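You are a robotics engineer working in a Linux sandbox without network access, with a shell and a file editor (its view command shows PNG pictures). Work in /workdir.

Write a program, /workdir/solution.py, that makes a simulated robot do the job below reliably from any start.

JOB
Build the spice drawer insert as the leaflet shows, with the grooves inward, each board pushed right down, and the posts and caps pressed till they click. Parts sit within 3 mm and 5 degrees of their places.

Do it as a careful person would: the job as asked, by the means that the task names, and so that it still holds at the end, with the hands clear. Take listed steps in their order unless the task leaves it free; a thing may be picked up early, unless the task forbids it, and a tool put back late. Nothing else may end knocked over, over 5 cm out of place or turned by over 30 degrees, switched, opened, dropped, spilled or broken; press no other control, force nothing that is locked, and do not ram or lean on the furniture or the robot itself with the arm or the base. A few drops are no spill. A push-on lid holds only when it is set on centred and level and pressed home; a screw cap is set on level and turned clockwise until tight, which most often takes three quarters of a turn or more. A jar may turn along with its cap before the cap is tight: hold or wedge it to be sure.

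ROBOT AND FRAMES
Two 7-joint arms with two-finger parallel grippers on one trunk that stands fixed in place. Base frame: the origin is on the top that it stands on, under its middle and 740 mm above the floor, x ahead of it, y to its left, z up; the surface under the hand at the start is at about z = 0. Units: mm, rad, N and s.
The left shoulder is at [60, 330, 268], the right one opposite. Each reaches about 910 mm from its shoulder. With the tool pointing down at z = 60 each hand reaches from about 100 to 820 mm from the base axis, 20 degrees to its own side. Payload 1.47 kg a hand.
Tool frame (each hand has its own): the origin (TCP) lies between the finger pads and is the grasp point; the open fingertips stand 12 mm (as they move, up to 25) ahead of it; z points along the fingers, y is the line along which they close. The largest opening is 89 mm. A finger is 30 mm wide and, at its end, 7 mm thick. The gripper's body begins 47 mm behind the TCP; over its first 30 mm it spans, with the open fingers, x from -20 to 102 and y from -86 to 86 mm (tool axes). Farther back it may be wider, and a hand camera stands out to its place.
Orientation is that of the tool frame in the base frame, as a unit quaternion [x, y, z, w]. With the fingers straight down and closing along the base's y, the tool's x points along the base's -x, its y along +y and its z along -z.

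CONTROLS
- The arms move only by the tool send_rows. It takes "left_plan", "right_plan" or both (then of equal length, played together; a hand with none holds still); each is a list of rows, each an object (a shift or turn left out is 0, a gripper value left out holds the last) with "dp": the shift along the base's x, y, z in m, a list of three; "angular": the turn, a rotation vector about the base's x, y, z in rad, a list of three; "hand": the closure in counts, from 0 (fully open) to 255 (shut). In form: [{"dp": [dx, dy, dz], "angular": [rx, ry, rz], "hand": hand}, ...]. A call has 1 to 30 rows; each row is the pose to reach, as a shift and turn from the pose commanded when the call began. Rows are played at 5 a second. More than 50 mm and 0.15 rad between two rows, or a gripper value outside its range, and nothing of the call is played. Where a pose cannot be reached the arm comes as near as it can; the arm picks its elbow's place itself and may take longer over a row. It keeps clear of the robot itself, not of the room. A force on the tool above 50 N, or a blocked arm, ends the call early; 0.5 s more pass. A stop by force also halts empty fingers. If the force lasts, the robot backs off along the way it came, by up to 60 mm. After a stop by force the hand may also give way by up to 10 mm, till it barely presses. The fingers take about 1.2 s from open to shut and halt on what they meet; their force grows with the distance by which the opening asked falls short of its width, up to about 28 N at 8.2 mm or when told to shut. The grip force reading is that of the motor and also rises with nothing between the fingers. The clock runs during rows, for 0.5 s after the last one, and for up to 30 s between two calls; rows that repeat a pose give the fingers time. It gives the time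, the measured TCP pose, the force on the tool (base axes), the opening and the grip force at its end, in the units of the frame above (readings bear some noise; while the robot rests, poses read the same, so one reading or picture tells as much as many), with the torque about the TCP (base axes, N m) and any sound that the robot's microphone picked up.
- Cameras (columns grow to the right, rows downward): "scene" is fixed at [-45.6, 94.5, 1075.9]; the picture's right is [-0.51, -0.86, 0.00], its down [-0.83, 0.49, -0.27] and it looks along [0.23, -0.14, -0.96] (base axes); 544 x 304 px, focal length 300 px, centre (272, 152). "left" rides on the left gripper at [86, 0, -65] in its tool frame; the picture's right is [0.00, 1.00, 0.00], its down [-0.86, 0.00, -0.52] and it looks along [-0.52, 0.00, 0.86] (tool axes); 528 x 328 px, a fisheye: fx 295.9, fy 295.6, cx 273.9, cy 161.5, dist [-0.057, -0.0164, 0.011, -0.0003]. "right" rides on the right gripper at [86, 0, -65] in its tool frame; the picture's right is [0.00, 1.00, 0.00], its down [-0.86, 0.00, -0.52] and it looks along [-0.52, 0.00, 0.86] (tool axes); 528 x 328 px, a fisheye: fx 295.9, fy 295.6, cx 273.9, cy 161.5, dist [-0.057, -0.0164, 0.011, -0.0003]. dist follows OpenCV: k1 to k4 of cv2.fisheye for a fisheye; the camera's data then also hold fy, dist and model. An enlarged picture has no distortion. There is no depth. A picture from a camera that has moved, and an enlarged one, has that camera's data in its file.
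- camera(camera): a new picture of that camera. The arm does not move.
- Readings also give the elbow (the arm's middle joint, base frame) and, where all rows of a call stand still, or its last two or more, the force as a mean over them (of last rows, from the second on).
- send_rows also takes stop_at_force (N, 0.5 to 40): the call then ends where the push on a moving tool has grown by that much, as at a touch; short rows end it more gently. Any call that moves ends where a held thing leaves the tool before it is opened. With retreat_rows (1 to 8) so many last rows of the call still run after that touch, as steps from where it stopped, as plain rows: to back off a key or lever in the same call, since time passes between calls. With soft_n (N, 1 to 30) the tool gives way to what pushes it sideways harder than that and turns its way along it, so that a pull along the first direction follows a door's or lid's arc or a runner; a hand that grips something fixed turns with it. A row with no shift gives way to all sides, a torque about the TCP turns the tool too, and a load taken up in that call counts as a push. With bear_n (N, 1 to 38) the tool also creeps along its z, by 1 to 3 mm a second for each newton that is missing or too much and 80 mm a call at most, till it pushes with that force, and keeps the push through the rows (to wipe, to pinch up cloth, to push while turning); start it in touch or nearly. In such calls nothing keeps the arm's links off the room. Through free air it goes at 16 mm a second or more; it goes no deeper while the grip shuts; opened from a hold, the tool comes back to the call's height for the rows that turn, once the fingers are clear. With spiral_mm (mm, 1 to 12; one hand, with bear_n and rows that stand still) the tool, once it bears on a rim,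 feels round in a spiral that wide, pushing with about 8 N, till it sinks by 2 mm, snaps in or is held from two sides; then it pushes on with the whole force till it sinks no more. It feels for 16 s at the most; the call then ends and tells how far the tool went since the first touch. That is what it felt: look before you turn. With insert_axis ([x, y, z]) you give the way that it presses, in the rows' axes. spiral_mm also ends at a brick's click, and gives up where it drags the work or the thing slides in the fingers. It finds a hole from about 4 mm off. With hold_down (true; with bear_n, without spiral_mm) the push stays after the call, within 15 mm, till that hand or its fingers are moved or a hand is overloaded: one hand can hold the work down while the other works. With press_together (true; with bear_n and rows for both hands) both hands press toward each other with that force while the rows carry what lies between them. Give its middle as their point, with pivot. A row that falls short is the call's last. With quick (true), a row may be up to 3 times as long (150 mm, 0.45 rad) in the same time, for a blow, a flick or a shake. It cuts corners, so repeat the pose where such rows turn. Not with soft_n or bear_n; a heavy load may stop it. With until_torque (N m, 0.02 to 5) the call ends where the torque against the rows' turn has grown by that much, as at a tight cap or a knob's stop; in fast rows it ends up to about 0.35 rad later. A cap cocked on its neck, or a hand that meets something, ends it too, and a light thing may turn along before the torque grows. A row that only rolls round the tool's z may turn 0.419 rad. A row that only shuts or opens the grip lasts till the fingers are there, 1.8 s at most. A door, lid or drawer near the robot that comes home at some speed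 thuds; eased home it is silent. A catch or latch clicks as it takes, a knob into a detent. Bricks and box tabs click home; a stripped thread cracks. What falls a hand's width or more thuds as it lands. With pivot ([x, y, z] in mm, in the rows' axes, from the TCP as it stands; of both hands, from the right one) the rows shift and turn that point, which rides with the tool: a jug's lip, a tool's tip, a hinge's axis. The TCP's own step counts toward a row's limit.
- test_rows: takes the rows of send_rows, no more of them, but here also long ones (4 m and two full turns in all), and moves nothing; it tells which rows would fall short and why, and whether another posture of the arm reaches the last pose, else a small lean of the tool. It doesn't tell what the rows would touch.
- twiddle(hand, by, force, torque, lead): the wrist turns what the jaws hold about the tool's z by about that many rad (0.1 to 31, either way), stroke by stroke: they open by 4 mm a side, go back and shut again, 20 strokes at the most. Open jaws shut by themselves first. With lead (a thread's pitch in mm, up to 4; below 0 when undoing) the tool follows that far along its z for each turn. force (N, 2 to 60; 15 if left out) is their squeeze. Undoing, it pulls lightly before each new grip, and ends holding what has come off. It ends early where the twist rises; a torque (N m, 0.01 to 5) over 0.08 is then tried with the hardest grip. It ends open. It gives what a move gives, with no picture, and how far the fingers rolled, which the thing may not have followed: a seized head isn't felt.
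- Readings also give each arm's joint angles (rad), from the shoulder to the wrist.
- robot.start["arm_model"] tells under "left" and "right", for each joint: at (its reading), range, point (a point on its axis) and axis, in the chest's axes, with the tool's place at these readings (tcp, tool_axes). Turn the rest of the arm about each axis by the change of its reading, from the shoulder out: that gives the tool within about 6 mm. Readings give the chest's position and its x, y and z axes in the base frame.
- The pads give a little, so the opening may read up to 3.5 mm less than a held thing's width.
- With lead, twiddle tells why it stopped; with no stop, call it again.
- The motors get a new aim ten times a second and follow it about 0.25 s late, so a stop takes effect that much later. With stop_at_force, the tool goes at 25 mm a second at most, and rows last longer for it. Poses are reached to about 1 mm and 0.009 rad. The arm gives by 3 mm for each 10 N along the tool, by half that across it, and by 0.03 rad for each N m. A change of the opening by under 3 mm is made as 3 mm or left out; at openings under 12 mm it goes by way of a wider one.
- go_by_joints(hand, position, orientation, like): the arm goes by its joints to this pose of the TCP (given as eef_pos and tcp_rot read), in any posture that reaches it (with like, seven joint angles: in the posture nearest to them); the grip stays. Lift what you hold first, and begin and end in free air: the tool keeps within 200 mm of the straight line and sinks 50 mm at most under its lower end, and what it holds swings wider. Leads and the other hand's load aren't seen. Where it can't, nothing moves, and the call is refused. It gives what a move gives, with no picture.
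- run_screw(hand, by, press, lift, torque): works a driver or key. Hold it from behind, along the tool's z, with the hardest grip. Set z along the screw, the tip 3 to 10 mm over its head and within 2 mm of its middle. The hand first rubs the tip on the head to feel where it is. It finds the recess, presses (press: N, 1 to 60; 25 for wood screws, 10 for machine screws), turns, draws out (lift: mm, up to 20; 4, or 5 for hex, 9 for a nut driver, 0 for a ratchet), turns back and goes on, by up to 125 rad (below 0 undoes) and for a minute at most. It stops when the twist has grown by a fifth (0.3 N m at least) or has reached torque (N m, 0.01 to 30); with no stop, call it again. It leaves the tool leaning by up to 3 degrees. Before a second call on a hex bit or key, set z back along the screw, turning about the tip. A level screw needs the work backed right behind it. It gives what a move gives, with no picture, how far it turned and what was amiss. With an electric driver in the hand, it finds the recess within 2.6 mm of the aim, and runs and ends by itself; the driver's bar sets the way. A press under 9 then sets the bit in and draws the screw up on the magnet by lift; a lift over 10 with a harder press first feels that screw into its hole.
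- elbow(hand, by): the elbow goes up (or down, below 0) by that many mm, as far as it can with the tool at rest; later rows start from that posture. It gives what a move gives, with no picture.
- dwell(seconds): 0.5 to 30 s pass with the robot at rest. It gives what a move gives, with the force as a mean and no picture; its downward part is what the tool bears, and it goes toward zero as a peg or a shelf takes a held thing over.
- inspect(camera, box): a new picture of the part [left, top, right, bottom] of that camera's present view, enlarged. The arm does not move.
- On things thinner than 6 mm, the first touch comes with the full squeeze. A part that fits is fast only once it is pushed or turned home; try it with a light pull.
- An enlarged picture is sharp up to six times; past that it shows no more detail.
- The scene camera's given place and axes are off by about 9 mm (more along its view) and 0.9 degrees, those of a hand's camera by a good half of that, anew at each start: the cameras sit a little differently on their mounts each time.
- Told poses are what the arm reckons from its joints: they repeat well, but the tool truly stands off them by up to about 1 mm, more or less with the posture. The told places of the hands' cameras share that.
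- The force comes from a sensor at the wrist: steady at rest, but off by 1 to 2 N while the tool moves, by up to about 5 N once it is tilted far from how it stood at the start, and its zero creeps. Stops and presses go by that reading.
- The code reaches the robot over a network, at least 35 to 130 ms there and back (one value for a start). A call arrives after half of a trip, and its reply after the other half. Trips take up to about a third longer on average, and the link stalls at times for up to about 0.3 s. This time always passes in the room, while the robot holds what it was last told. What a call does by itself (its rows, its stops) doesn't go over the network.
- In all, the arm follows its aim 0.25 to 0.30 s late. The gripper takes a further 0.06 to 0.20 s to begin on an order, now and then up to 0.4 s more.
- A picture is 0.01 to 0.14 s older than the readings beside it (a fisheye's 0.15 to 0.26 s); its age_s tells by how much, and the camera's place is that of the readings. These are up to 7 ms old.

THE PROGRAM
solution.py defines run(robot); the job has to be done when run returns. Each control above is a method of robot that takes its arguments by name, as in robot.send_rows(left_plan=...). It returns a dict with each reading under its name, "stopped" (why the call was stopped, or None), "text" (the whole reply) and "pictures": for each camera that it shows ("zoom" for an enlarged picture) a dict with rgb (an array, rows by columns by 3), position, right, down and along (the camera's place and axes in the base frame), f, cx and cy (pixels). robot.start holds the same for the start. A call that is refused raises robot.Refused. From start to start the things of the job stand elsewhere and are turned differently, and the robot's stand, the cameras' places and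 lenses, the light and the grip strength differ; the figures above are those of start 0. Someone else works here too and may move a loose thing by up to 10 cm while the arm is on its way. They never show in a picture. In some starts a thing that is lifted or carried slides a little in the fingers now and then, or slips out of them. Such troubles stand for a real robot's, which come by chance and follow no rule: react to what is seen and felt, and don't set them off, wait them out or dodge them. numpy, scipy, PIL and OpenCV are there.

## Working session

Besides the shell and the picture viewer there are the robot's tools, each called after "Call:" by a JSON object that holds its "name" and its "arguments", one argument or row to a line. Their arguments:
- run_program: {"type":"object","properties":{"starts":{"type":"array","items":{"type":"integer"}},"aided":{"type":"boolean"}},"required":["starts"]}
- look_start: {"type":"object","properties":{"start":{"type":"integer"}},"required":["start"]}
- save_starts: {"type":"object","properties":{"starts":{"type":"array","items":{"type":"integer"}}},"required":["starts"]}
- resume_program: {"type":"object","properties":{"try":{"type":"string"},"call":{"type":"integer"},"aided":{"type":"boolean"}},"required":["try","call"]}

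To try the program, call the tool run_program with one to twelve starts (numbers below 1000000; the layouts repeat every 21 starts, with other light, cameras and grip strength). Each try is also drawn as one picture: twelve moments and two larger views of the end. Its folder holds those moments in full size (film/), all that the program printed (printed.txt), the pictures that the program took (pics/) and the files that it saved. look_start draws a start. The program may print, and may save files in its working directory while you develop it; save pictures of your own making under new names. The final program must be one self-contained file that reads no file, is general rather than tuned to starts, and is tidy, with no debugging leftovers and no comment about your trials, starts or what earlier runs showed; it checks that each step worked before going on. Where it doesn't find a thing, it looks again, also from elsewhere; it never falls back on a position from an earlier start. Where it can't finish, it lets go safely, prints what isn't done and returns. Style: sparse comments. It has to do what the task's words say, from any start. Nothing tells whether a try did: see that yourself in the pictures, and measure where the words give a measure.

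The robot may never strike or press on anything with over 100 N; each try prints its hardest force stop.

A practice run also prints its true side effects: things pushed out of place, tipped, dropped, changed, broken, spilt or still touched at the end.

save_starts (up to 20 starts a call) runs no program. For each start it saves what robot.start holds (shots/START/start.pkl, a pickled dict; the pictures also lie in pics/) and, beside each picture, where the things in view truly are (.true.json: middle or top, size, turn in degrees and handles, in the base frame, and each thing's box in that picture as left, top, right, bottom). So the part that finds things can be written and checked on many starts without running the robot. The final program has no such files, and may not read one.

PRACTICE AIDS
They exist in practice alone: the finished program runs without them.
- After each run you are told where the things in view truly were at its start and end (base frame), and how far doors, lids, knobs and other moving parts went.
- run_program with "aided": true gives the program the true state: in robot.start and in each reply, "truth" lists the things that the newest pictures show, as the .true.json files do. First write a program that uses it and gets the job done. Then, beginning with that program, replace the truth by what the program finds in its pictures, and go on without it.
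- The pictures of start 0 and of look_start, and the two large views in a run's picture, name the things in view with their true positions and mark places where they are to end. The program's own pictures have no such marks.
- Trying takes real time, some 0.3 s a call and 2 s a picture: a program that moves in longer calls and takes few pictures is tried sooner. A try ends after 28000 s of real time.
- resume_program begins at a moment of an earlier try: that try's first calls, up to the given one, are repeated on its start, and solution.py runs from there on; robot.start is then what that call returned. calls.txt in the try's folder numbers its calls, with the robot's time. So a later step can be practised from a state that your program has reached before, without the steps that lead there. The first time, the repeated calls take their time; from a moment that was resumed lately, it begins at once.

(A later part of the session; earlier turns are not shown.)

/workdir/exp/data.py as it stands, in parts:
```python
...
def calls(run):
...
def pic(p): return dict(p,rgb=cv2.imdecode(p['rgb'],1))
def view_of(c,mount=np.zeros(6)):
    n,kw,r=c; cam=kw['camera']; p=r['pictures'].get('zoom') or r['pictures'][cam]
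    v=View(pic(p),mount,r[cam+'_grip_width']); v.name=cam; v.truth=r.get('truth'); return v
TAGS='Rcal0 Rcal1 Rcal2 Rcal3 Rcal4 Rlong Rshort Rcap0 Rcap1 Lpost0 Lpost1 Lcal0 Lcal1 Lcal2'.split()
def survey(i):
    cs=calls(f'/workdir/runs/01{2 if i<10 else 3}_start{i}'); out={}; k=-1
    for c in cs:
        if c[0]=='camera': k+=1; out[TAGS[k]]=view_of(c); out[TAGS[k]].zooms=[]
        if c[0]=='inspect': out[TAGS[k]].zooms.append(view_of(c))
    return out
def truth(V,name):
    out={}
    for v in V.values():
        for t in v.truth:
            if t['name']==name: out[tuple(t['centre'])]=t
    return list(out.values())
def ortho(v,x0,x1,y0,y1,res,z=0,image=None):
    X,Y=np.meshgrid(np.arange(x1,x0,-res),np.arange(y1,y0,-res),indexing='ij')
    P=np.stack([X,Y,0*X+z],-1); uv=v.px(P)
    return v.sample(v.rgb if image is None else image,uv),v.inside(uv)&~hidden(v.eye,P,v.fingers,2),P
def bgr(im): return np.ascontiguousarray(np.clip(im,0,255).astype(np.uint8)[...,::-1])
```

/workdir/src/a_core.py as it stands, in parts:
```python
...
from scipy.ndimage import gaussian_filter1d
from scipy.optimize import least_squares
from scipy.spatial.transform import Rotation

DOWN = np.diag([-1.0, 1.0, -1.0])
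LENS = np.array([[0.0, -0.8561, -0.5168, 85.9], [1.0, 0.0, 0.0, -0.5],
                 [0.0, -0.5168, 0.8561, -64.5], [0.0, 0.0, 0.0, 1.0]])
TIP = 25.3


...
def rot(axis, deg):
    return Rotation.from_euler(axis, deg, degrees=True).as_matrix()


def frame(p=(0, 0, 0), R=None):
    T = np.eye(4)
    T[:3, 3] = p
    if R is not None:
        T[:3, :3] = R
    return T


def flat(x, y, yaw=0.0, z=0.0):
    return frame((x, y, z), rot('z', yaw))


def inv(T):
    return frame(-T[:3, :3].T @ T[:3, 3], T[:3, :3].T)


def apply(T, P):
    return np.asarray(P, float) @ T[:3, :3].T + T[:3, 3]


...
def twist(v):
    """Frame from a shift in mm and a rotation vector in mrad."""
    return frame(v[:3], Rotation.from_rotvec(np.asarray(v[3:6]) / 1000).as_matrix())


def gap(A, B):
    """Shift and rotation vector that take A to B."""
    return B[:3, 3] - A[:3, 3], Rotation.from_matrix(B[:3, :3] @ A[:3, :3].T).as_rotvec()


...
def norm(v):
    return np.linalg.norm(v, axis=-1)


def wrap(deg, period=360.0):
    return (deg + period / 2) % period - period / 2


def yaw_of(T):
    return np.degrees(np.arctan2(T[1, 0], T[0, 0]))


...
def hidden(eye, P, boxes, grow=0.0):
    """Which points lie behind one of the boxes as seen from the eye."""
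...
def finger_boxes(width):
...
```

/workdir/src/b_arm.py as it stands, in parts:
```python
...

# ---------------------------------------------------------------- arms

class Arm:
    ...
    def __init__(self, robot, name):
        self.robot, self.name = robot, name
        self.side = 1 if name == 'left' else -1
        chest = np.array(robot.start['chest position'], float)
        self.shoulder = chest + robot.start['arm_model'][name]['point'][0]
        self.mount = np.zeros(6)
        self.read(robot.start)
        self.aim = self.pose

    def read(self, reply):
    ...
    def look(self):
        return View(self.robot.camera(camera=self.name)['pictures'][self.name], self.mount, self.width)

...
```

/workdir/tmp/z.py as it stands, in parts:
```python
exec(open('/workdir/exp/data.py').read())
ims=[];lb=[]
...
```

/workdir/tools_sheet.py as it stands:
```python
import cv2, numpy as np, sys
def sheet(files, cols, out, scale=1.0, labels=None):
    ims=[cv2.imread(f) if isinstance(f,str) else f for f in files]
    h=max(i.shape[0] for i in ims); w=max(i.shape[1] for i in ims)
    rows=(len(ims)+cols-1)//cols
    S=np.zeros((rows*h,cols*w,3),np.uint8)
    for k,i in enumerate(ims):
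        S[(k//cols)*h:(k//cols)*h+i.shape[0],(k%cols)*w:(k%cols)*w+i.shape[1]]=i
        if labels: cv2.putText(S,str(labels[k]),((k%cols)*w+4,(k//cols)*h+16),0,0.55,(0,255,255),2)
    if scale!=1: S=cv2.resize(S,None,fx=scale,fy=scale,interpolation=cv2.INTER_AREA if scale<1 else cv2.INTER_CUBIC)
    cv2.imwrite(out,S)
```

View /workdir/tmp/s.png

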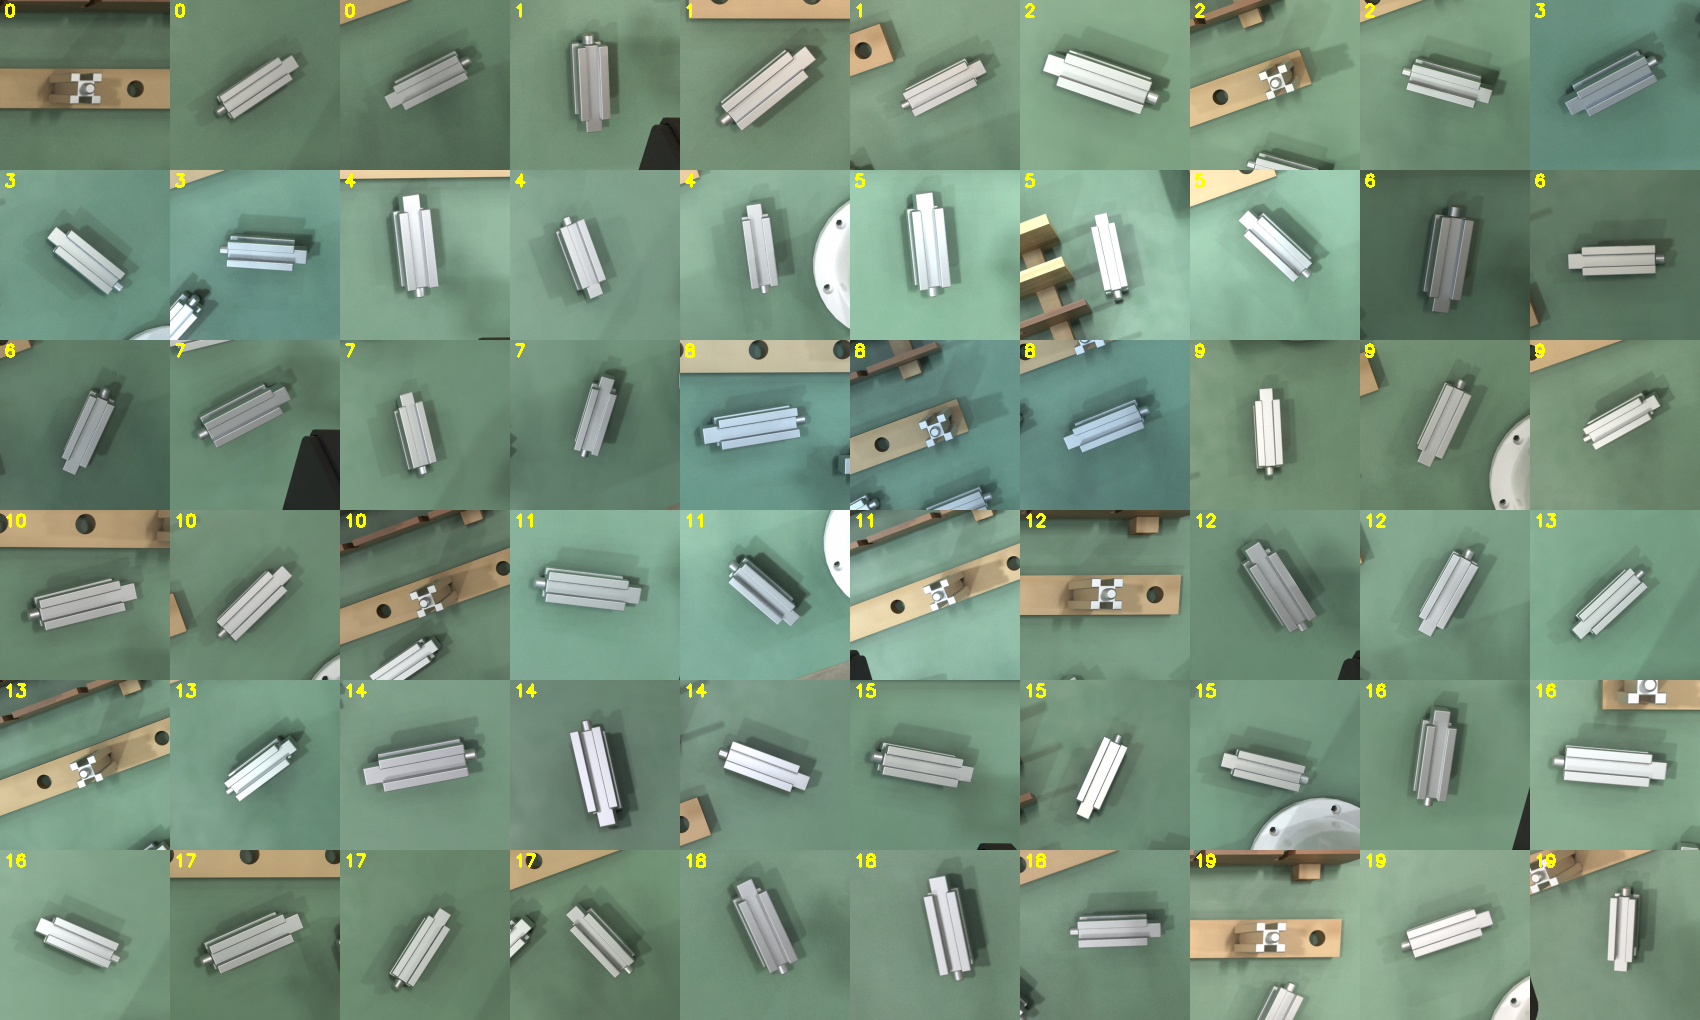

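```bash
cd /workdir && python - <<'E'
s=open('src/b_arm.py').read()
i=s.index('# ---------------------------------------------------------------- arms')
arm=s[i:]
arm=arm.replace("        self.mount = np.zeros(6)\n","        self.camera = Camera()\n")
arm=arm.replace("self.mount, self.width)","self.camera, self.width)")
open('src/d_arm.py','w').write(arm)
E
rm src/b_arm.py
cat > src/b_see.py <<'E'
# ---------------------------------------------------------------- pictures

class Camera:
    """What is learnt about a hand camera: how it sits on its mount and how it shows the table's colour."""

    def __init__(self):
        self.mount = np.zeros(6)
        self.table = None


class View:
    """A hand camera's picture, with the tool pose that it was taken from."""

    def __init__(self, pic, camera, width):
        self.rgb = np.asarray(pic['rgb'], np.float32)
        u, _, v = np.linalg.svd(np.array([pic['right'], pic['down'], pic['along']], float).T)
        self.told = frame(pic['position'], u @ v)
        self.tool = self.told @ inv(LENS)
        self.dist = pic.get('dist') if pic.get('model') == 'fisheye' else None
        self.f = np.array([pic['f'], pic.get('fy') or pic['f']], float)
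        self.c = np.array([pic['cx'], pic['cy']], float) - (0.0 if self.dist is None else 0.45)
        self.size = np.array(self.rgb.shape[1::-1])
        self.blockers = [(self.tool @ T, half) for T, half in finger_boxes(width)]
        self.camera, self.maps = camera, {}
        if camera.table is None:
            camera.table = self.table_colour()

    @property
    def cam(self):
        return self.told @ twist(self.camera.mount)

    @property
    def eye(self):
        return self.cam[:3, 3]

    def px(self, P, cam=None):
        cam = self.cam if cam is None else cam
        q = (np.asarray(P, float) - cam[:3, 3]) @ cam[:3, :3]
        if self.dist is None:
            return self.c + self.f * q[..., :2] / np.maximum(q[..., 2:], 1e-3)
        r = np.maximum(np.hypot(q[..., 0], q[..., 1]), 1e-9)
        a = np.minimum(np.arctan2(r, q[..., 2]), 1.5)
        k, a2 = self.dist, a * a
        a = a * (1 + a2 * (k[0] + a2 * (k[1] + a2 * (k[2] + a2 * k[3]))))
        return self.c + self.f * q[..., :2] * (a / r)[..., None]

    def inside(self, uv, margin=1.0):
        ok = ((uv >= margin) & (uv <= self.size - 1 - margin)).all(-1)
        return ok if self.dist is None else ok & (norm(uv - self.c) < 285 - margin)

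    def shows(self, P, margin=1.0, grow=2.0):
        P = np.asarray(P, float)
        return self.inside(self.px(P), margin) & ~hidden(self.eye, P, self.blockers, grow)

    def sample(self, image, uv):
        shape = uv.shape[:-1]
        uv = uv.reshape(-1, 2).astype(np.float32)
        n = len(uv)
        uv = np.concatenate([uv, np.zeros((1024 - n % 1024, 2), np.float32)]).reshape(-1, 1024, 2)
        out = cv2.remap(image, uv, None, cv2.INTER_LINEAR, borderMode=cv2.BORDER_REPLICATE)
        return out.reshape((-1,) + image.shape[2:])[:n].reshape(shape + image.shape[2:])

    def table_colour(self):
        P = grid((0, 600, -700, 380), 8.0, 0.0)
        c = np.log(self.sample(cv2.blur(self.rgb, (3, 3)), self.px(P))[self.shows(P)] + 2)
        c = c[c[:, 1] > np.percentile(c[:, 1], 25)]
        red = c[:, 0] - c[:, 1]
        return np.exp(np.median(c[np.abs(red - np.percentile(red, 15)) < 0.06], 0)).astype(np.float32)

    def __getitem__(self, kind):
        """A map of the picture, with the colours taken relative to the table's."""
        if not self.maps:
            rel = (self.rgb + 2) / self.camera.table
            r, g, b = np.log(cv2.GaussianBlur(rel, (0, 0), 0.7 if self.dist is not None else 1.5)).transpose(2, 0, 1)
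            wood, grey = ramp(r - b, 0.14, 0.32), ramp((r + b) / 2 - g, 0.05, 0.14)
            table = (1 - wood) * (1 - grey)
            level = np.median(g[table > 0.8]) if (table > 0.8).mean() > 0.05 else 0.0
            dark = ramp(level - g, 0.35, 0.7)
            r, g, b = (rel / np.exp(level)).transpose(2, 0, 1)
            self.maps = dict(wood=wood, table=table, metal=grey * (1 - wood) * (1 - dark), black=grey * (1 - wood) * dark,
                             bright=0.55 * r + 0.35 * g + 0.1 * b, timber=r - 0.6 * b, steel=3 * (b - 0.85 * g),
                             shade=-(r + g + b) / 3)
        return np.ascontiguousarray(self.maps[kind], np.float32)


def ramp(x, lo, hi):
    return np.clip((x - lo) / (hi - lo), 0, 1)


def grid(area, res, z):
    x, y = np.meshgrid(np.arange(area[0], area[1], res), np.arange(area[2], area[3], res))
    return np.stack([x, y, np.full_like(x, z)], -1)


def around(T, r):
    return T[0, 3] - r, T[0, 3] + r, T[1, 3] - r, T[1, 3] + r


def rect(a, b, x=0.0, y=0.0):
    return np.array([(x - a, y - b), (x + a, y - b), (x + a, y + b), (x - a, y + b)], float)


def disc(r, n=24):
    a = np.arange(n) * 2 * np.pi / n
    return r * np.c_[np.cos(a), np.sin(a)]


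def stencil(polygons, yaw, res, half):
    image = np.zeros((2 * half + 1, 2 * half + 1), np.uint8)
    fine = np.zeros((4 * len(image), 4 * len(image)), np.uint8)
    for p in polygons:
        uv = 4 * (p @ rot('z', yaw)[:2, :2].T / res + half) + 1.5
        cv2.fillPoly(fine, [np.round(16 * uv).astype(np.int32)], 255, shift=4)
    return cv2.resize(fine, image.shape, interpolation=cv2.INTER_AREA).astype(np.float32) / 255


def match(image, seen, P, shape, rims, yaws, apart, count=1, cover=0.6):
    """Places on a level grid where the image is high within the shape and low in each of the rims about it.

    Gives a list of (score, pose), the best first.
    """
    res = P[0, 1, 0] - P[0, 0, 0]
    half = int(max(norm(p).max() for rim in rims for p in rim + shape) / res) + 1
    seen = seen.astype(np.float32)
    best, turn = np.full(seen.shape, -1.0), np.zeros(seen.shape)

    def mean(kernel):
        weight = cv2.filter2D(seen, -1, kernel / kernel.sum(), borderType=cv2.BORDER_CONSTANT)
        total = cv2.filter2D(image * seen, -1, kernel / kernel.sum(), borderType=cv2.BORDER_CONSTANT)
        return total / np.maximum(weight, 1e-3), weight

    for yaw in yaws:
        core = stencil(shape, yaw, res, half)
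        inner, weight = mean(core)
        outer = np.max([mean(stencil(rim, yaw, res, half) * (1 - core))[0] for rim in rims], 0)
        score = np.where(weight > cover, inner - outer, -1)
        turn, best = np.where(score > best, yaw, turn), np.maximum(score, best)
    found = []
    for _ in range(count):
        k = np.unravel_index(best.argmax(), best.shape)
        if best[k] > 0:
            found.append((float(best[k]), flat(P[k][0], P[k][1], turn[k], P[k][2])))
        best[norm(P[..., :2] - P[k][:2]) < apart] = -1
    return found


def scan(view, kind, area, res, z, *args, **options):
    P = grid(area, res, z)
    return match(view.sample(view[kind], view.px(P)), view.shows(P), P, *args, **options)


class Outline:
    """Points on a thing's edges, with the edge's direction and the side on which the picture is higher."""

    def __init__(self, kind):
        self.kind = kind
        self.P, self.along, self.high = np.zeros((3, 0, 3))

    def line(self, a, b, high, step, trim=0.0):
        a, b = np.array(a, float), np.array(b, float)
        length = norm(b - a)
        n = max(1, round((length - 2 * trim) / step))
        t = trim + (np.arange(n) + 0.5) * (length - 2 * trim) / n
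        along = np.tile((b - a) / length, (n, 1))
        self.P = np.r_[self.P, a + t[:, None] * along]
        self.along, self.high = np.r_[self.along, along], np.r_[self.high, np.tile(high, (n, 1))]
        return self

    def loop(self, polygon, z, step, sign=1, trim=0.0, skip=()):
        """The edges of a level, anticlockwise polygon; the picture is higher inside it if the sign is positive."""
        for k, (a, b) in enumerate(zip(polygon, np.roll(polygon, -1, 0))):
            if k not in skip:
                self.line((*a, z), (*b, z), sign * np.array([a[1] - b[1], b[0] - a[0], 0]) / norm(b - a), step, trim)
        return self


def find_edges(view, outline, T, reach, blockers=()):
    """Looks for each edge point within reach (mm) of its expected place.

    Gives the points tried, which of them were found, where in the picture, the normals there and pixels per mm.
    """
    P = apply(T, outline.P)
    uv = view.px(P)
    tried = np.flatnonzero(view.shows(P, 4, 1.0) & ~hidden(view.eye, P, blockers, 0.8))
    P, uv = P[tried], uv[tried]
    t = view.px(P + 0.1 * outline.along[tried] @ T[:3, :3].T) - uv
    t /= norm(t)[:, None] + 1e-9
    n = np.c_[-t[:, 1], t[:, 0]]
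    scale = ((view.px(P + 0.1 * outline.high[tried] @ T[:3, :3].T) - uv) * n).sum(1) / 0.1
    n, scale = n * np.sign(scale)[:, None], np.abs(scale)
    radius = np.clip(reach * scale, 1.5, 45)
    s = np.arange(-radius.max(initial=2) - 4, radius.max(initial=2) + 4, 0.5)
    xy = uv[:, None, None] + s[:, None, None] * n[:, None, None] + np.arange(-2.0, 3)[:, None] * t[:, None, None]
    slope = 2 * gaussian_filter1d(view.sample(view[outline.kind], xy).mean(2), 2 if view.dist is not None else 3, 1, order=1)
    near = np.abs(s) <= radius[:, None]
    peak = (slope >= np.roll(slope, 1, 1)) & (slope >= np.roll(slope, -1, 1)) & near
    k = (peak * np.sqrt(np.maximum(slope, 0)) * (1 - 0.5 * (s / radius[:, None]) ** 2)).argmax(1).clip(1, len(s) - 2)
    i = np.arange(len(k))
    a, b, c = slope[i, k - 1], slope[i, k], slope[i, k + 1]
    at = uv + n * (s[k] + 0.25 * np.clip((a - c) / np.minimum(a - 2 * b + c, -1e-9), -1, 1))[:, None]
    return tried, peak[i, k] & (b > 0.012) & view.inside(at, 2), at, n, scale


def fit(views, outline, T, free, reaches, blockers=(), mount=None, spread=50.0):
    """Moves a thing (and the mount of a camera, if given) until its edges meet those in the pictures.

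    The free motions are indices into its own shift and turn. Gives the pose and the share of edge points that agree.
    """
    free, share = list(free), 0.0
    for reach in reaches:
        seen = [(view, *find_edges(view, outline, T, reach, blockers)) for view in views]
        if sum(ok.sum() for _, _, ok, *_ in seen) < 8:
            return T, 0.0

        def placed(x):
            v = np.zeros(6)
            v[free] = x[:len(free)]
            return T @ twist(v)

        def misses(x):
            out = []
            for view, tried, ok, at, n, scale in seen:
                cam = view.told @ twist(view.camera.mount + (x[-6:] if mount else 0))
                miss = ((view.px(apply(placed(x), outline.P[tried[ok]]), cam) - at[ok]) * n[ok]).sum(1)
                out.append(miss / np.maximum(0.25 * reach * scale[ok], 0.4))
            return np.concatenate(out + [x / spread])

        result = least_squares(misses, np.zeros(len(free) + (6 if mount else 0)), loss='cauchy', max_nfev=12)
        T = placed(result.x)
        if mount:
            mount.mount = mount.mount + result.x[-6:]
        share = (np.abs(result.fun[:-len(result.x)]) < 2).sum() / sum(len(tried) for _, tried, *_ in seen)
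    return T, share


E
cat > src/c_parts.py <<'E'
# ---------------------------------------------------------------- the parts

LEVEL = (0, 1, 5)
SOCKETS = np.array([(135, 95), (-135, 95), (-135, -95), (135, -95)], float)
BASE_TOP = 12.0

BASE_EDGES = Outline('bright').loop(rect(150, 110), 0, 5, trim=2).loop(rect(128, 88), 0.3, 5, -1, trim=2)
for corner in SOCKETS:
    BASE_EDGES.loop(rect(6.4, 6.4, *corner), 0, 2.2, -1, trim=2)


def spot_base(view):
    found = scan(view, 'wood', (-60, 700, -560, 200), 5.0, BASE_TOP, [rect(150, 110)], [[rect(168, 128)]],
                 range(0, 180, 3), 100, cover=0.7)
    return found[0][1] if found and found[0][0] > 0.45 else None


E
python - <<'E'
s=open('/workdir/exp/data.py').read()
s=s.replace("def view_of(c,mount=np.zeros(6)):","def view_of(c,cams):").replace("View(pic(p),mount,","View(pic(p),cams[cam],")
s=s.replace("out={}; k=-1","out={}; k=-1; cams={'left':Camera(),'right':Camera()}").replace("view_of(c)","view_of(c,cams)").replace("v.fingers","v.blockers")
open('/workdir/exp/data.py','w').write(s)
E
cat > tmp/t1.py <<'E'
exec(open('/workdir/exp/data.py').read())
M={}
for i in range(20):
    V=survey(i); b=truth(V,'insert base')[0]; t=time.time(); line=f'{i:2d} '
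    for arm,tags in (('right',['Rcal%d'%k for k in range(5)]),('left',['Lcal%d'%k for k in range(3)])):
        vs=[V[k] for k in tags]; cam=vs[0].camera
        T=spot_base(vs[0]); 
        if T is None: print(i,arm,'none'); continue
        T0=T
        T,sh=fit(vs,BASE_EDGES,T,(0,1,2,5),(11,8,5,3,2,1.2,1.2),mount=cam)
        per=np.array([np.r_[(Q:=fit([v],BASE_EDGES,T,LEVEL,(1.5,1.2))[0])[:2,3]-T[:2,3],wrap(yaw_of(Q)-yaw_of(T))] for v in vs])
        line+=f"{arm[0]} d0 {norm(T0[:2,3]-T[:2,3]):4.1f} err {T[:3,3]-b['centre']-(0,0,6)} {wrap(yaw_of(T)-b['yaw'],180):5.2f} sh {sh:.2f} per {np.abs(per).max(0)} | "
        M[i,arm]=(cam.mount,T)
    print(line,round(time.time()-t,1))
pickle.dump(M,open('tmp/mounts.pkl','wb'))
print(np.array([m[0] for m in M.values()]).std(0),np.array([m[0] for m in M.values()]).mean(0))
E
python tmp/t1.py
```

```text
 0 r d0 10.7 err [-0.52 -0.38 -1.27]  0.61 sh 0.99 per [0.32 0.72 0.11] | l d0 120.3 err [ 96.72 300.5  -69.24] 68.91 sh 0.14 per [0.14 1.51 1.23] |  1.8
 1 r d0  6.4 err [-1.33 -0.04 -1.62] -0.77 sh 1.00 per [0.37 0.31 0.15] | l d0  1.7 err [ 0.18  0.7  -2.9 ] -1.26 sh 1.00 per [0.09 0.03 0.19] |  1.6
 2 r d0  5.6 err [-0.17 -1.34 -0.49]  7.44 sh 0.83 per [0.58 1.23 0.6 ] | l d0 128.6 err [-84.53 305.37 -16.68] -61.47 sh 0.26 per [0.14 1.57 0.67] |  1.9
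 3 r d0  6.2 err [-0.27 -0.99  3.74]  4.86 sh 0.93 per [0.41 0.81 0.24] | l d0  6.3 err [ 1.06 -0.75 -4.62] -1.82 sh 1.00 per [0.15 0.08 0.14] |  1.7
 4 r d0  4.6 err [ 0.8  -0.78 -1.15]  0.80 sh 0.87 per [0.66 2.17 0.5 ] | l d0  2.6 err [ 5.93  8.41 49.73] -13.17 sh 0.79 per [0.16 0.32 0.15] |  1.8
 5 r d0  5.7 err [-1.27 -0.79 -1.03] -0.93 sh 0.99 per [0.32 0.66 0.18] | l d0  6.5 err [-0.47 -0.42 -3.6 ] -0.44 sh 1.00 per [0.02 0.03 0.12] |  1.6
 6 r d0  4.6 err [ 0.77 -1.21 -3.55] -0.71 sh 0.90 per [0.3  2.63 0.18] | l d0 22.0 err [ 50.17 318.33 -10.03] -81.03 sh 0.13 per [0.08 0.18 0.1 ] |  1.9
 7 r d0  5.7 err [-1.4   0.65 -1.81]  1.74 sh 0.91 per [1.33 0.44 0.37] | l d0  3.5 err [ 0.68 -1.26  3.07] -5.14 sh 0.99 per [0.39 0.08 0.11] |  1.7
 8 r d0 11.4 err [ 1.03  0.93 -1.28]  2.72 sh 0.86 per [1.38 0.69 0.47] | l d0  3.6 err [ 1.43 -0.28  1.23]  4.08 sh 0.99 per [0.07 0.13 0.11] |  1.8
 9 r d0  8.1 err [-0.44 -2.05  0.24] -0.91 sh 0.79 per [0.51 0.88 0.24] | l d0  1.1 err [-0.99 -0.11 -4.33]  2.56 sh 0.98 per [0.35 0.15 0.34] |  1.7
10 r d0  3.0 err [ 0.49 -0.67 -2.49]  0.47 sh 0.91 per [0.43 2.15 0.13] | l d0 54.4 err [-29.44 300.38 -35.12] -79.51 sh 0.18 per [0.52 1.11 0.43] |  1.8
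11 r d0 12.3 err [ 0.02  0.76 -0.62] -1.42 sh 1.00 per [0.27 0.25 0.16] | l d0  2.2 err [ 0.26 -0.16 -4.47] -2.96 sh 1.00 per [0.14 0.07 0.13] |  1.7
12 r d0  3.4 err [ 1.14  0.8  -2.31]  0.63 sh 1.00 per [0.25 0.59 0.14] | l d0 28.2 err [108.56 313.8   -7.5 ] -81.28 sh 0.21 per [0.43 0.38 0.36] |  1.7
13 r d0  4.8 err [-0.4  -0.02 -1.55]  0.50 sh 0.83 per [1.4  4.39 0.4 ] | l d0 15.2 err [  1.1  316.21 -19.54] 86.18 sh 0.16 per [1.16 0.08 0.2 ] |  1.8
14 r d0  3.9 err [-0.86  1.24 -0.92]  0.28 sh 1.00 per [0.23 0.39 0.08] | l d0 48.8 err [-61.25 319.96 -11.34] 86.47 sh 0.19 per [1.08 0.69 0.33] |  1.6
15 r d0  5.8 err [ 0.13  1.86 -2.54]  2.01 sh 0.97 per [0.79 0.27 0.16] | l d0  1.7 err [ 0.28 -0.51 -2.76] -2.52 sh 1.00 per [0.14 0.14 0.07] |  1.9
16 r d0  7.1 err [ 0.02 -0.45 -2.27]  0.65 sh 0.90 per [0.7  1.41 0.1 ] | l d0  2.0 err [-1.02 -0.7   0.24]  3.35 sh 1.00 per [0.27 0.08 0.11] |  1.9
17 r d0  9.2 err [  0.7   -0.94 -11.1 ] 14.85 sh 0.74 per [1.12 0.31 0.39] | l d0  6.3 err [-1.9  -0.62 -2.71] -1.87 sh 1.00 per [0.04 0.03 0.22] |  2.1
18 r d0  5.1 err [-1.47 -0.67 -2.35]  1.03 sh 0.91 per [0.27 3.29 0.16] | l d0  2.6 err [-1.43 -0.46 -1.06]  1.34 sh 1.00 per [0.05 0.05 0.1 ] |  1.8
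19 r d0  4.3 err [ 0.7   0.13 -1.85] -0.38 sh 0.88 per [0.65 2.74 0.12] | l d0  2.4 err [ 0.53 -0.04  0.34]  0.12 sh 1.00 per [0.05 0.02 0.02] |  1.9
[  6.81   7.68  13.72  15.3   24.76 116.66] [  0.54   0.36   1.68   1.45   2.53 -14.55]
```

```bash
cd /workdir && python - <<'E'
s=open('src/b_see.py').read()
i=s.index('def fit(')
s=s[:i]+'''def fit(views, outline, T, free, reaches, blockers=(), camera=None):
    """Moves a thing (and the mount of a camera, if given) until its edges meet those in the pictures.

    The free motions are indices into its own shift and turn. Gives the pose and the share of edge points that agree.
    """
    free, share = list(free), 0.0
    for reach in reaches:
        seen = [(view, *find_edges(view, outline, T, reach, blockers)) for view in views]
        if sum(ok.sum() for _, _, ok, *_ in seen) < 8:
            return T, 0.0

        def placed(x):
            v = np.zeros(6)
            v[free] = x[:len(free)]
            return T @ twist(v)

        def misses(x):
            out, Q = [], apply(placed(x), outline.P)
            for view, tried, ok, at, n, scale in seen:
                cam = view.told @ twist(x[-6:]) if camera else view.cam
                miss = ((view.px(Q[tried[ok]], cam) - at[ok]) * n[ok]).sum(1)
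                out.append(miss / np.maximum(0.25 * reach * scale[ok], 0.4))
            return np.concatenate(out)

        x = np.r_[np.zeros(len(free)), camera.mount if camera else []]
        prior = np.r_[np.where(np.array(free) < 3, 0.02, 0.002), MOUNT_PRIOR if camera else []] ** 2
        miss = misses(x)
        J = np.stack([(misses(x + step) - miss) / 0.01 for step in 0.01 * np.eye(len(x))], 1)
        for k in range(8):
            Jw = J / (1 + (miss / max(1, 4 - k)) ** 2)[:, None]
            x = x - np.linalg.solve(Jw.T @ J + np.diag(prior), Jw.T @ miss + prior * x)
            miss = misses(x)
        T = placed(x)
        if camera:
            camera.mount = x[-6:]
        share = (np.abs(miss) < 2).sum() / sum(len(tried) for _, tried, *_ in seen)
    return T, share


'''
s=s.replace("shade=-(r + g + b) / 3)","shade=-(r + g + b) / 3, pale=wood * (1 - dark))")
open('src/b_see.py','w').write(s)
s=open('src/a_core.py').read()
s=s.replace("TIP = 25.3\n","MOUNT_PRIOR = (0.5, 0.5, 0.5, 0.25, 0.25, 0.25)\nTIP = 25.3\n").replace("from scipy.optimize import least_squares\n","")
open('src/a_core.py','w').write(s)
s=open('src/c_parts.py').read()
s=s.replace("scan(view, 'wood'","scan(view, 'pale'")
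open('src/c_parts.py','w').write(s)
E
sed -i "s/mount=cam/camera=cam/; s/\['Rcal%d'%k for k in range(5)\]/['Rcal%d'%k for k in range(5)]+['Rlong','Rshort']/; s/\['Lcal%d'%k for k in range(3)\]/['Lcal%d'%k for k in range(3)]+['Lpost1']/; s/ for v in vs\])/ for v in vs[:len(vs)-(2 if arm=='right' else 1)]])/" tmp/t1.py; python tmp/t1.py
```

```text
 0 r d0 10.7 err [-0.52 -0.33 -1.09]  0.02 sh 0.99 per [0.4  0.79 0.1 ] | l d0  4.6 err [-1.57 -0.17 -0.58]  0.13 sh 1.00 per [0.14 0.09 0.17] |  1.5
 1 r d0  6.5 err [-1.37  0.01 -1.24]  0.32 sh 0.99 per [0.37 0.74 0.12] | l d0  1.7 err [ 0.2   0.73 -2.68]  0.58 sh 1.00 per [0.31 0.12 0.19] |  1.4
 2 r d0  5.7 err [ 0.1  -1.25 -1.53] -0.30 sh 0.78 per [0.85 0.5  0.61] | l d0  6.6 err [ 1.46 -1.36  1.47]  0.07 sh 1.00 per [0.24 0.36 0.15] |  1.4
 3 r d0  6.2 err [-0.21 -0.94  3.45]  0.46 sh 0.92 per [0.49 3.88 0.08] | l d0  6.4 err [ 1.14 -0.74 -4.47]  0.51 sh 1.00 per [0.45 0.21 0.14] |  1.4
 4 r d0  4.5 err [ 0.8  -0.67 -1.06]  0.04 sh 0.89 per [0.65 2.17 0.5 ] | l d0  8.4 err [ 0.81 -1.23 -1.21]  0.08 sh 1.00 per [0.48 0.24 0.12] |  1.4
 5 r d0  5.7 err [-1.29 -0.75 -0.9 ]  0.02 sh 0.99 per [0.36 0.81 0.18] | l d0  6.5 err [-0.48 -0.38 -3.32]  0.01 sh 1.00 per [0.05 0.05 0.15] |  1.4
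 6 r d0  4.5 err [ 0.78 -1.18 -3.27]  0.41 sh 0.91 per [0.55 2.32 0.2 ] | l d0  2.0 err [-0.14 -1.24 -2.62]  0.49 sh 1.00 per [0.26 0.18 0.13] |  1.4
 7 r d0  5.5 err [-0.83  0.53 -1.62]  0.54 sh 0.93 per [1.29 0.4  0.35] | l d0  3.4 err [ 0.83 -1.18  2.35]  0.38 sh 0.87 per [1.66 0.11 0.06] |  1.4
 8 r d0 11.4 err [ 0.99  0.97 -1.57]  0.08 sh 0.79 per [0.7  2.78 0.46] | l d0  3.6 err [ 1.43 -0.31  1.11]  0.05 sh 0.92 per [1.05 0.23 0.02] |  1.5
 9 r d0  8.3 err [-0.75 -2.33 -0.4 ]  0.00 sh 0.78 per [1.42 3.11 0.31] | l d0  1.1 err [-1.04 -0.08 -4.23]  0.13 sh 0.95 per [0.73 0.13 0.36] |  1.4
10 r d0  3.0 err [ 0.54 -0.67 -2.57] -0.50 sh 0.90 per [0.32 2.77 0.14] | l d0  7.8 err [ 0.3  -1.87 -2.06] -0.69 sh 0.80 per [1.16 0.69 0.06] |  1.6
11 r d0 12.3 err [-0.07  0.79 -0.5 ]  0.02 sh 1.00 per [0.27 0.44 0.15] | l d0  2.3 err [ 0.31 -0.23 -4.94]  0.15 sh 0.99 per [0.58 0.25 0.12] |  1.5
12 r d0  3.4 err [ 1.13  0.73 -2.46]  0.29 sh 0.99 per [0.25 0.99 0.12] | l d0  6.7 err [ 1.4   0.74 -0.89]  0.64 sh 0.98 per [0.19 0.28 0.13] |  1.4
13 r d0  4.8 err [-0.4   0.01 -1.48] -0.13 sh 0.85 per [1.51 4.36 0.4 ] | l d0  3.6 err [  1.89  -0.07 -11.14]  0.63 sh 1.00 per [0.39 0.35 0.04] |  1.4
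14 r d0  3.9 err [-0.87  1.29 -0.78]  0.38 sh 1.00 per [0.22 0.45 0.09] | l d0  6.6 err [ 0.12  1.7  -1.29]  0.71 sh 1.00 per [0.3  0.17 0.05] |  1.5
15 r d0  5.8 err [ 0.11  1.9  -2.44]  0.08 sh 0.92 per [0.4  2.8  0.15] | l d0  1.6 err [ 0.28 -0.44 -2.18] -0.47 sh 0.99 per [0.35 0.29 0.14] |  1.5
16 r d0  7.1 err [ 0.19 -0.51 -2.14] -0.28 sh 0.89 per [0.58 2.1  0.14] | l d0  1.8 err [-1.12 -0.55  0.07] -0.21 sh 0.98 per [0.77 0.12 0.12] |  1.5
17 r d0  9.4 err [ 0.28 -1.   -3.04] -0.89 sh 0.69 per [1.17 1.22 0.61] | l d0  6.3 err [-1.84 -0.66 -2.84] -0.43 sh 1.00 per [0.19 0.14 0.22] |  1.4
18 r d0  5.2 err [-1.41 -0.59 -2.16]  0.14 sh 0.92 per [0.24 3.48 0.16] | l d0  2.6 err [-1.46 -0.41 -1.  ]  0.90 sh 0.99 per [0.1  0.14 0.09] |  1.4
19 r d0  4.2 err [ 0.68  0.05 -1.87] -0.10 sh 0.88 per [0.6  3.22 0.13] | l d0  2.4 err [ 0.54 -0.04  0.39]  0.17 sh 1.00 per [0.04 0.02 0.02] |  1.6
[3.29 3.49 6.66 5.41 5.93 6.21] [ 1.19 -0.33  2.65  0.77 -0.14 -2.57]
```

```bash
cd /workdir && cat > tmp/t2.py <<'E'
exec(open('/workdir/exp/data.py').read())
M=pickle.load(open('tmp/mounts.pkl','rb'))
for i in (3,13,19,14):
    cs=calls(f'/workdir/runs/01{2 if i<10 else 3}_start{i}')
    V=survey(i); V['Rcal0'].camera.mount,T=M[i,'right']
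    ages=[c[2]['pictures']['right'].get('age_s') for c in cs if c[0]=='camera' and c[1]['camera']=='right']
    prev=[cs[k-1][2] for k,c in enumerate(cs) if c[0]=='camera' and c[1]['camera']=='right']
    for k,t in enumerate(TAGS[:7]):
        Q,sh=fit([V[t]],BASE_EDGES,T,LEVEL,(6,3,1.5,1.2))
        print(i,t,Q[:2,3]-T[:2,3],round(sh,2),ages[k],V[t].tool[:3,3]-prev[k]['right_eef_pos'])
E
python tmp/t2.py
```

```text
3 Rcal0 [-0.49  3.92] 1.0 0.188 [ 0.03 -0.11 -0.04]
3 Rcal1 [-0.14  0.1 ] 1.0 0.184 [-0.71 -0.01  0.09]
3 Rcal2 [ 0.22 -0.36] 1.0 0.181 [ 0.19 -0.27  0.21]
3 Rcal3 [0.07 0.29] 1.0 0.177 [-0.03 -0.67  0.12]
3 Rcal4 [-0.21 -0.43] 1.0 0.162 [-0.09 -0.41 -0.11]
3 Rlong [0.08 0.15] 1.0 0.176 [-0.08 -0.23  0.2 ]
3 Rshort [-0.06  0.34] 1.0 0.178 [ 0.07 -0.36 -0.04]
13 Rcal0 [0.46 4.39] 1.0 0.222 [-0.08  0.95 -0.02]
13 Rcal1 [-0.07  0.04] 1.0 0.204 [-0.79  1.14 -0.07]
13 Rcal2 [ 0.13 -0.19] 1.0 0.207 [ 0.13  1.22 -0.17]
13 Rcal3 [0.02 0.1 ] 1.0 0.2 [-0.28  0.26  0.17]
13 Rcal4 [-1.51  0.05] 1.0 0.203 [-0.27  0.62 -0.11]
13 Rlong [ 0.04 -0.39] 1.0 0.219 [-0.18  1.17  0.11]
13 Rshort [-0.15  0.81] 1.0 0.2 [-0.04  1.15 -0.05]
19 Rcal0 [0.36 3.22] 1.0 0.197 [1.29 0.55 0.15]
19 Rcal1 [-0.38  0.1 ] 1.0 0.197 [ 0.49  0.87 -0.25]
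19 Rcal2 [ 0.51 -0.2 ] 1.0 0.187 [ 1.43  0.94 -0.02]
19 Rcal3 [-0.02  0.3 ] 1.0 0.2 [ 1.09 -0.1   0.27]
19 Rcal4 [ 0.61 -0.38] 1.0 0.18 [1.51 0.08 0.13]
19 Rlong [-0.01  0.12] 1.0 0.194 [1.16 0.45 0.09]
19 Rshort [-0.41 -1.46] 1.0 0.196 [ 1.42 -0.02 -0.06]
14 Rcal0 [-0.04  0.45] 1.0 0.157 [0.51 1.26 0.12]
14 Rcal1 [-0.17 -0.11] 1.0 0.16 [-0.92  1.45 -0.81]
14 Rcal2 [ 0.22 -0.15] 1.0 0.18 [ 0.54  1.38 -0.16]
14 Rcal3 [-0.12  0.23] 1.0 0.166 [0.58 0.31 0.07]
14 Rcal4 [ 0.14 -0.42] 1.0 0.179 [0.39 1.23 0.21]
14 Rlong [-0.07 -0.21] 1.0 0.162 [ 0.5   1.14 -0.35]
14 Rshort [0.15 0.33] 1.0 0.167 [ 0.31  1.45 -0.06]
```

```bash
cd /workdir && cat > tmp/t3.py <<'E'
exec(open('/workdir/exp/data.py').read())
for i in (0,3,13,19,14,7):
    cs=calls(f'/workdir/runs/01{2 if i<10 else 3}_start{i}')
    for a in ('right','left'):
        D=[]
        for c in cs:
            r=c[2]
            if c[0] in('start','camera') and a in r['pictures']:
                v=View(pic(r['pictures'][a]),Camera(),88)
                T=frame(r[a+'_eef_pos'],Rotation.from_quat(r[a+'_tcp_rot']).as_matrix())
                E=inv(T)@v.told; d,w=gap(LENS,E); D.append(np.r_[d,w*1000])
        D=np.array(D); print(i,a,'start',D[0],'median',np.median(D,0),'sd',D.std(0))
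print({k:v for k,v in r['pictures']['left'].items() if k!='rgb'})
print(cs[0][2]['arm_model']['right'])
E
python tmp/t3.py
```

```text
0 right start [ 0.47 -0.37  0.53  0.28  0.75 -0.64] median [-0.37  0.31  0.04  0.64 -0.72 -0.51] sd [0.4  0.5  0.24 0.6  1.06 0.7 ]
0 left start [ 1.13  0.2  -0.53 -0.28 -0.61 -0.18] median [ 1.09  0.7  -0.46 -0.05 -0.59 -0.45] sd [0.61 0.51 0.2  0.64 1.06 1.34]
3 right start [ 0.97  0.17  0.23  1.6  -1.82  1.05] median [-0.17  0.02  0.04 -1.85 -1.76 -0.07] sd [0.45 0.28 0.22 1.48 1.48 1.1 ]
3 left start [ 0.9   0.3  -0.4   1.38 -2.69  0.43] median [ 0.75  0.7  -0.4   0.53  0.64  1.3 ] sd [0.38 0.21 0.13 1.44 2.18 0.82]
13 right start [ 1.1   1.5   0.    1.   -1.11 -0.05] median [ 0.91 -0.09  0.39 -0.37 -0.39  0.21] sd [0.47 0.58 0.33 0.8  0.83 0.61]
13 left start [ 0.6   1.15 -0.6   0.11  0.    1.29] median [ 0.35  0.92 -0.62 -0.11  0.5   0.67] sd [0.29 0.57 0.31 0.61 0.58 0.59]
19 right start [ 0.1   1.    0.3   0.8  -0.89 -0.91] median [ 0.47  1.12  0.22  0.84 -1.04 -1.7 ] sd [0.47 0.37 0.15 1.42 1.04 0.99]
19 left start [-0.1   0.4  -0.4   0.49 -0.53 -1.54] median [ 0.49  0.39 -0.37  0.04 -0.11 -1.38] sd [0.51 0.37 0.28 0.77 1.38 0.65]
14 right start [ 0.3   1.57  0.   -0.96 -0.22  0.16] median [ 1.06  0.44  0.47  0.18 -0.25 -0.12] sd [0.39 0.48 0.38 1.07 1.27 1.07]
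14 left start [ 0.13  1.1  -0.63 -1.07 -0.39  0.19] median [ 0.22  0.47 -0.72 -0.23 -0.67 -0.5 ] sd [0.31 0.54 0.21 1.22 1.18 1.08]
7 right start [ 0.97  1.43  0.13  0.71  0.47 -0.29] median [ 0.87 -0.18  0.25  0.69 -0.56  0.22] sd [0.46 0.62 0.34 0.98 1.33 0.78]
7 left start [ 0.7   1.1  -0.8   1.02 -0.63 -0.73] median [ 0.23  0.56 -0.76  0.77  0.5  -0.72] sd [0.27 0.37 0.24 0.91 0.96 0.8 ]
{'position': array([ 247.4, -193.4,  340.8]), 'right': array([-0.17,  0.99, -0.  ]), 'down': array([0.97, 0.17, 0.19]), 'along': array([ 0.19,  0.03, -0.98]), 'f': 295.9, 'cx': 273.9, 'cy': 161.5, 'fy': 295.6, 'dist': array([-0.06, -0.02,  0.01, -0.  ]), 'model': 'fisheye', 'age_s': 0.229}
{'at': [1.29085, -0.77353, -0.70511, 2.14641, -0.47211, 1.62647, -2.42496], 'range': [[-3.05433, 3.05433], [-2.02458, 2.05949], [-3.05433, 3.05433], [-0.05236, 3.15905], [-3.05433, 3.05433], [-1.65806, 3.10669], [-3.05433, 3.05433]], 'point': [[60.0, -330.0, 0.0], [60.0, -330.0, 0.0], [3.4, -526.7, 209.7], [44.0, -508.6, 237.6], [322.3, -313.6, 326.0], [322.3, -313.6, 326.0], [379.9, -263.8, 229.1]], 'axis': [[0.0, 0.0, 1.0], [-0.9611, 0.2763, 0.0], [-0.1931, -0.6715, 0.7155], [-0.6038, 0.6561, 0.4528], [0.7539, 0.6546, 0.0568], [-0.6556, 0.7551, -0.0014], [0.0018, -0.0003, -1.0]], 'slides': [False, False, False, False, False, False, False], 'tcp': [380.1, -263.8, 79.3], 'tool_axes': [[-1.0, 0.0016, -0.0018], [0.0016, 1.0, -0.0003], [0.0018, -0.0003, -1.0]]}
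```

```bash
cd /workdir && cat > tmp/t3.py <<'E'
exec(open('/workdir/exp/data.py').read())
M=pickle.load(open('tmp/mounts.pkl','rb'))
rows=[]
for i in range(20):
    cs=calls(f'/workdir/runs/01{2 if i<10 else 3}_start{i}')
    for a in ('right','left'):
        for c in cs:
            r=c[2]
            if c[0] in('start','camera') and a in r['pictures']:
                p=r['pictures'][a]; u,_,v=np.linalg.svd(np.array([p['right'],p['down'],p['along']]).T)
                Rt=(u@v)@LENS[:3,:3].T; Re=Rotation.from_quat(r[a+'_tcp_rot']).as_matrix()
                rows.append((i*2+(a=='left'),Rt,p['position']-r[a+'_eef_pos'],Rotation.from_matrix(Rt@Re.T).as_rotvec()*1000,np.array(r[a+'_eef_pos'])))
for col in (2,3):
    A=np.zeros((3*len(rows),3+120)); y=np.concatenate([r[col] for r in rows])
    for k,r in enumerate(rows): A[3*k:3*k+3,:3]=r[1]; A[3*k:3*k+3,3+3*r[0]:6+3*r[0]]=np.eye(3)
    x=np.linalg.lstsq(np.r_[A,0.1*np.eye(123)[3:]],np.r_[y,np.zeros(120)],rcond=None)[0]
    res=(y-A@x).reshape(-1,3); print(x[:3],'res',res.std(0),np.abs(res).max(0),'bias sd',x[3:].reshape(-1,3).std(0)); print(x[3:].reshape(20,6)[:8])
E
python tmp/t3.py
```

```text
[ 86.29  -0.03 -64.6 ] res [0.21 0.2  0.25] [1.37 0.73 1.15] bias sd [0.53 0.53 0.36]
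[[-0.24 -0.82 -0.37 -0.68 -0.18  0.49]
 [-1.05 -0.04 -0.41 -0.61  0.26  0.47]
 [ 0.83 -0.55 -0.23  0.17 -0.51  0.55]
 [-0.45 -0.54 -0.2  -0.26 -0.18  0.35]
 [ 0.6   0.43 -0.14  0.35  0.2   0.36]
 [-0.9  -0.34 -0.19 -0.49  0.14  0.48]
 [ 0.68 -0.68 -0.15  0.21 -0.59  0.6 ]
 [-0.61  0.8  -0.24 -0.13  0.57  0.42]]
[-0.06 -0.35 -0.2 ] res [1.01 1.07 1.08] [4.31 7.32 5.16] bias sd [0.91 0.84 1.11]
[[ 0.21  0.51  0.47  0.62 -0.07 -0.22]
 [-0.6   1.48 -1.21 -1.11  0.81 -1.03]
 [-0.67 -0.68 -0.8  -0.85 -0.21 -0.73]
 [-1.8  -1.75 -1.13 -1.7  -1.81 -1.37]
 [-0.63 -0.42  1.31 -0.9  -0.93  1.09]
 [-1.7   2.   -2.28 -2.05  1.44 -2.27]
 [ 0.05 -0.46 -2.29 -0.87 -0.04 -1.16]
 [-0.56  0.95 -0.44 -0.59  0.41  0.76]]
```

```bash
cd /workdir && sed -i 's/-0.5168, 85.9\], \[1.0, 0.0, 0.0, -0.5\]/-0.5168, 86.2], [1.0, 0.0, 0.0, 0.0]/; s/0.8561, -64.5\]/0.8561, -64.6]/' src/a_core.py && grep -n -A1 "^LENS" src/a_core.py && cat > tmp/t4.py <<'E'
exec(open('/workdir/exp/data.py').read())
M=pickle.load(open('tmp/mounts.pkl','rb'))
ims=[]
for i in (0,3,6):
    V=survey(i); V['Rcal0'].camera.mount,T=M[i,'right']
    for t,a in (('Rlong',(150,520,-30,170)),('Rshort',(150,520,-560,-360))):
        v=V[t]; P=grid(a,1.0,52); uv=v.px(P)
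        ims+= [bgr(v.sample(v.rgb,uv)),bgr(np.dstack([v.sample(v['timber'],uv)*200]*3))]
sheet(ims,4,'tmp/s.png',1)
E
python tmp/t4.py
```

```text
10:LENS = np.array([[0.0, -0.8561, -0.5168, 86.2], [1.0, 0.0, 0.0, 0.0],
11-                 [0.0, -0.5168, 0.8561, -64.6], [0.0, 0.0, 0.0, 1.0]])
```

View /workdir/tmp/s.png

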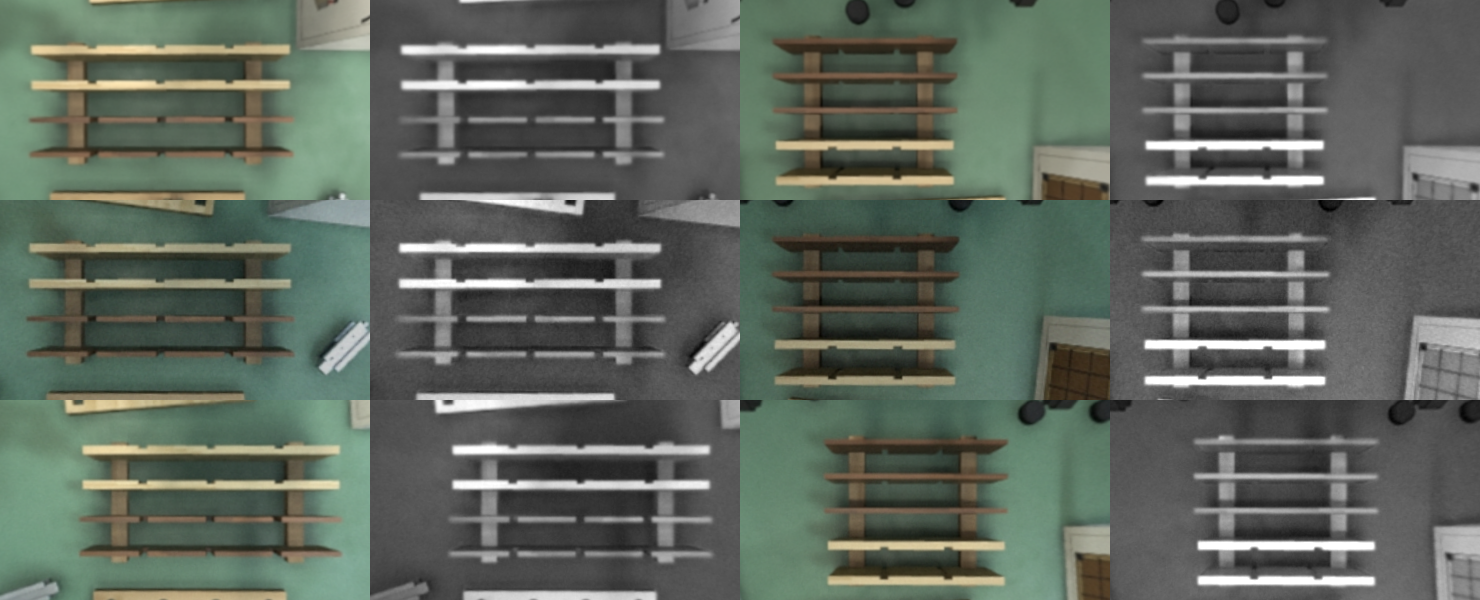

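```bash
cd /workdir && cat > tmp/t5.py <<'E'
exec(open('/workdir/exp/data.py').read())
M=pickle.load(open('tmp/mounts.pkl','rb'))
rows={}
for i in range(20):
    V=survey(i); V['Rcal0'].camera.mount,T=M[i,'right']
    for name in ('long side','short side','long divider','short divider'):
        for t in truth(V,name):
            v=V['Rlong' if 'long' in name else 'Rshort']; h=t['size'][2]; best=None
            rel=(v.rgb+2)/v.camera.table; v['wood']; lev=np.median(rel[...,1][v['table']>.8])
            for dy in np.arange(-4,4.1,.5):
                P=np.array([(t['centre'][0]+x,t['centre'][1]+dy,h-1) for x in np.linspace(-80,80,40)])
                c=np.median(v.sample(rel,v.px(P)),0)/lev
                if best is None or c[0]-.6*c[2]>best[0]-.6*best[2]: best=c
            r,g,b=np.log(best); rows.setdefault(name,[]).append([*best,r-b,(r+b)/2-g,r-g])
for k,r in rows.items(): print(k,'\n',np.percentile(r,[0,50,100],axis=0))
E
python tmp/t5.py
```

```text
long side 
 [[1.65 1.2  1.1  0.34 0.11 0.28]
 [1.96 1.42 1.33 0.39 0.13 0.33]
 [2.1  1.52 1.41 0.42 0.15 0.35]]
short side 
 [[1.83 1.49 1.41 0.21 0.1  0.2 ]
 [2.29 1.65 1.57 0.37 0.14 0.33]
 [2.59 1.84 1.73 0.41 0.16 0.35]]
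long divider 
 [[1.1  0.72 0.69 0.42 0.19 0.42]
 [1.22 0.78 0.75 0.48 0.21 0.45]
 [1.32 0.84 0.83 0.52 0.23 0.48]]
short divider 
 [[1.   0.62 0.57 0.44 0.19 0.44]
 [1.34 0.82 0.78 0.55 0.22 0.49]
 [1.5  0.93 0.94 0.61 0.24 0.53]]
```

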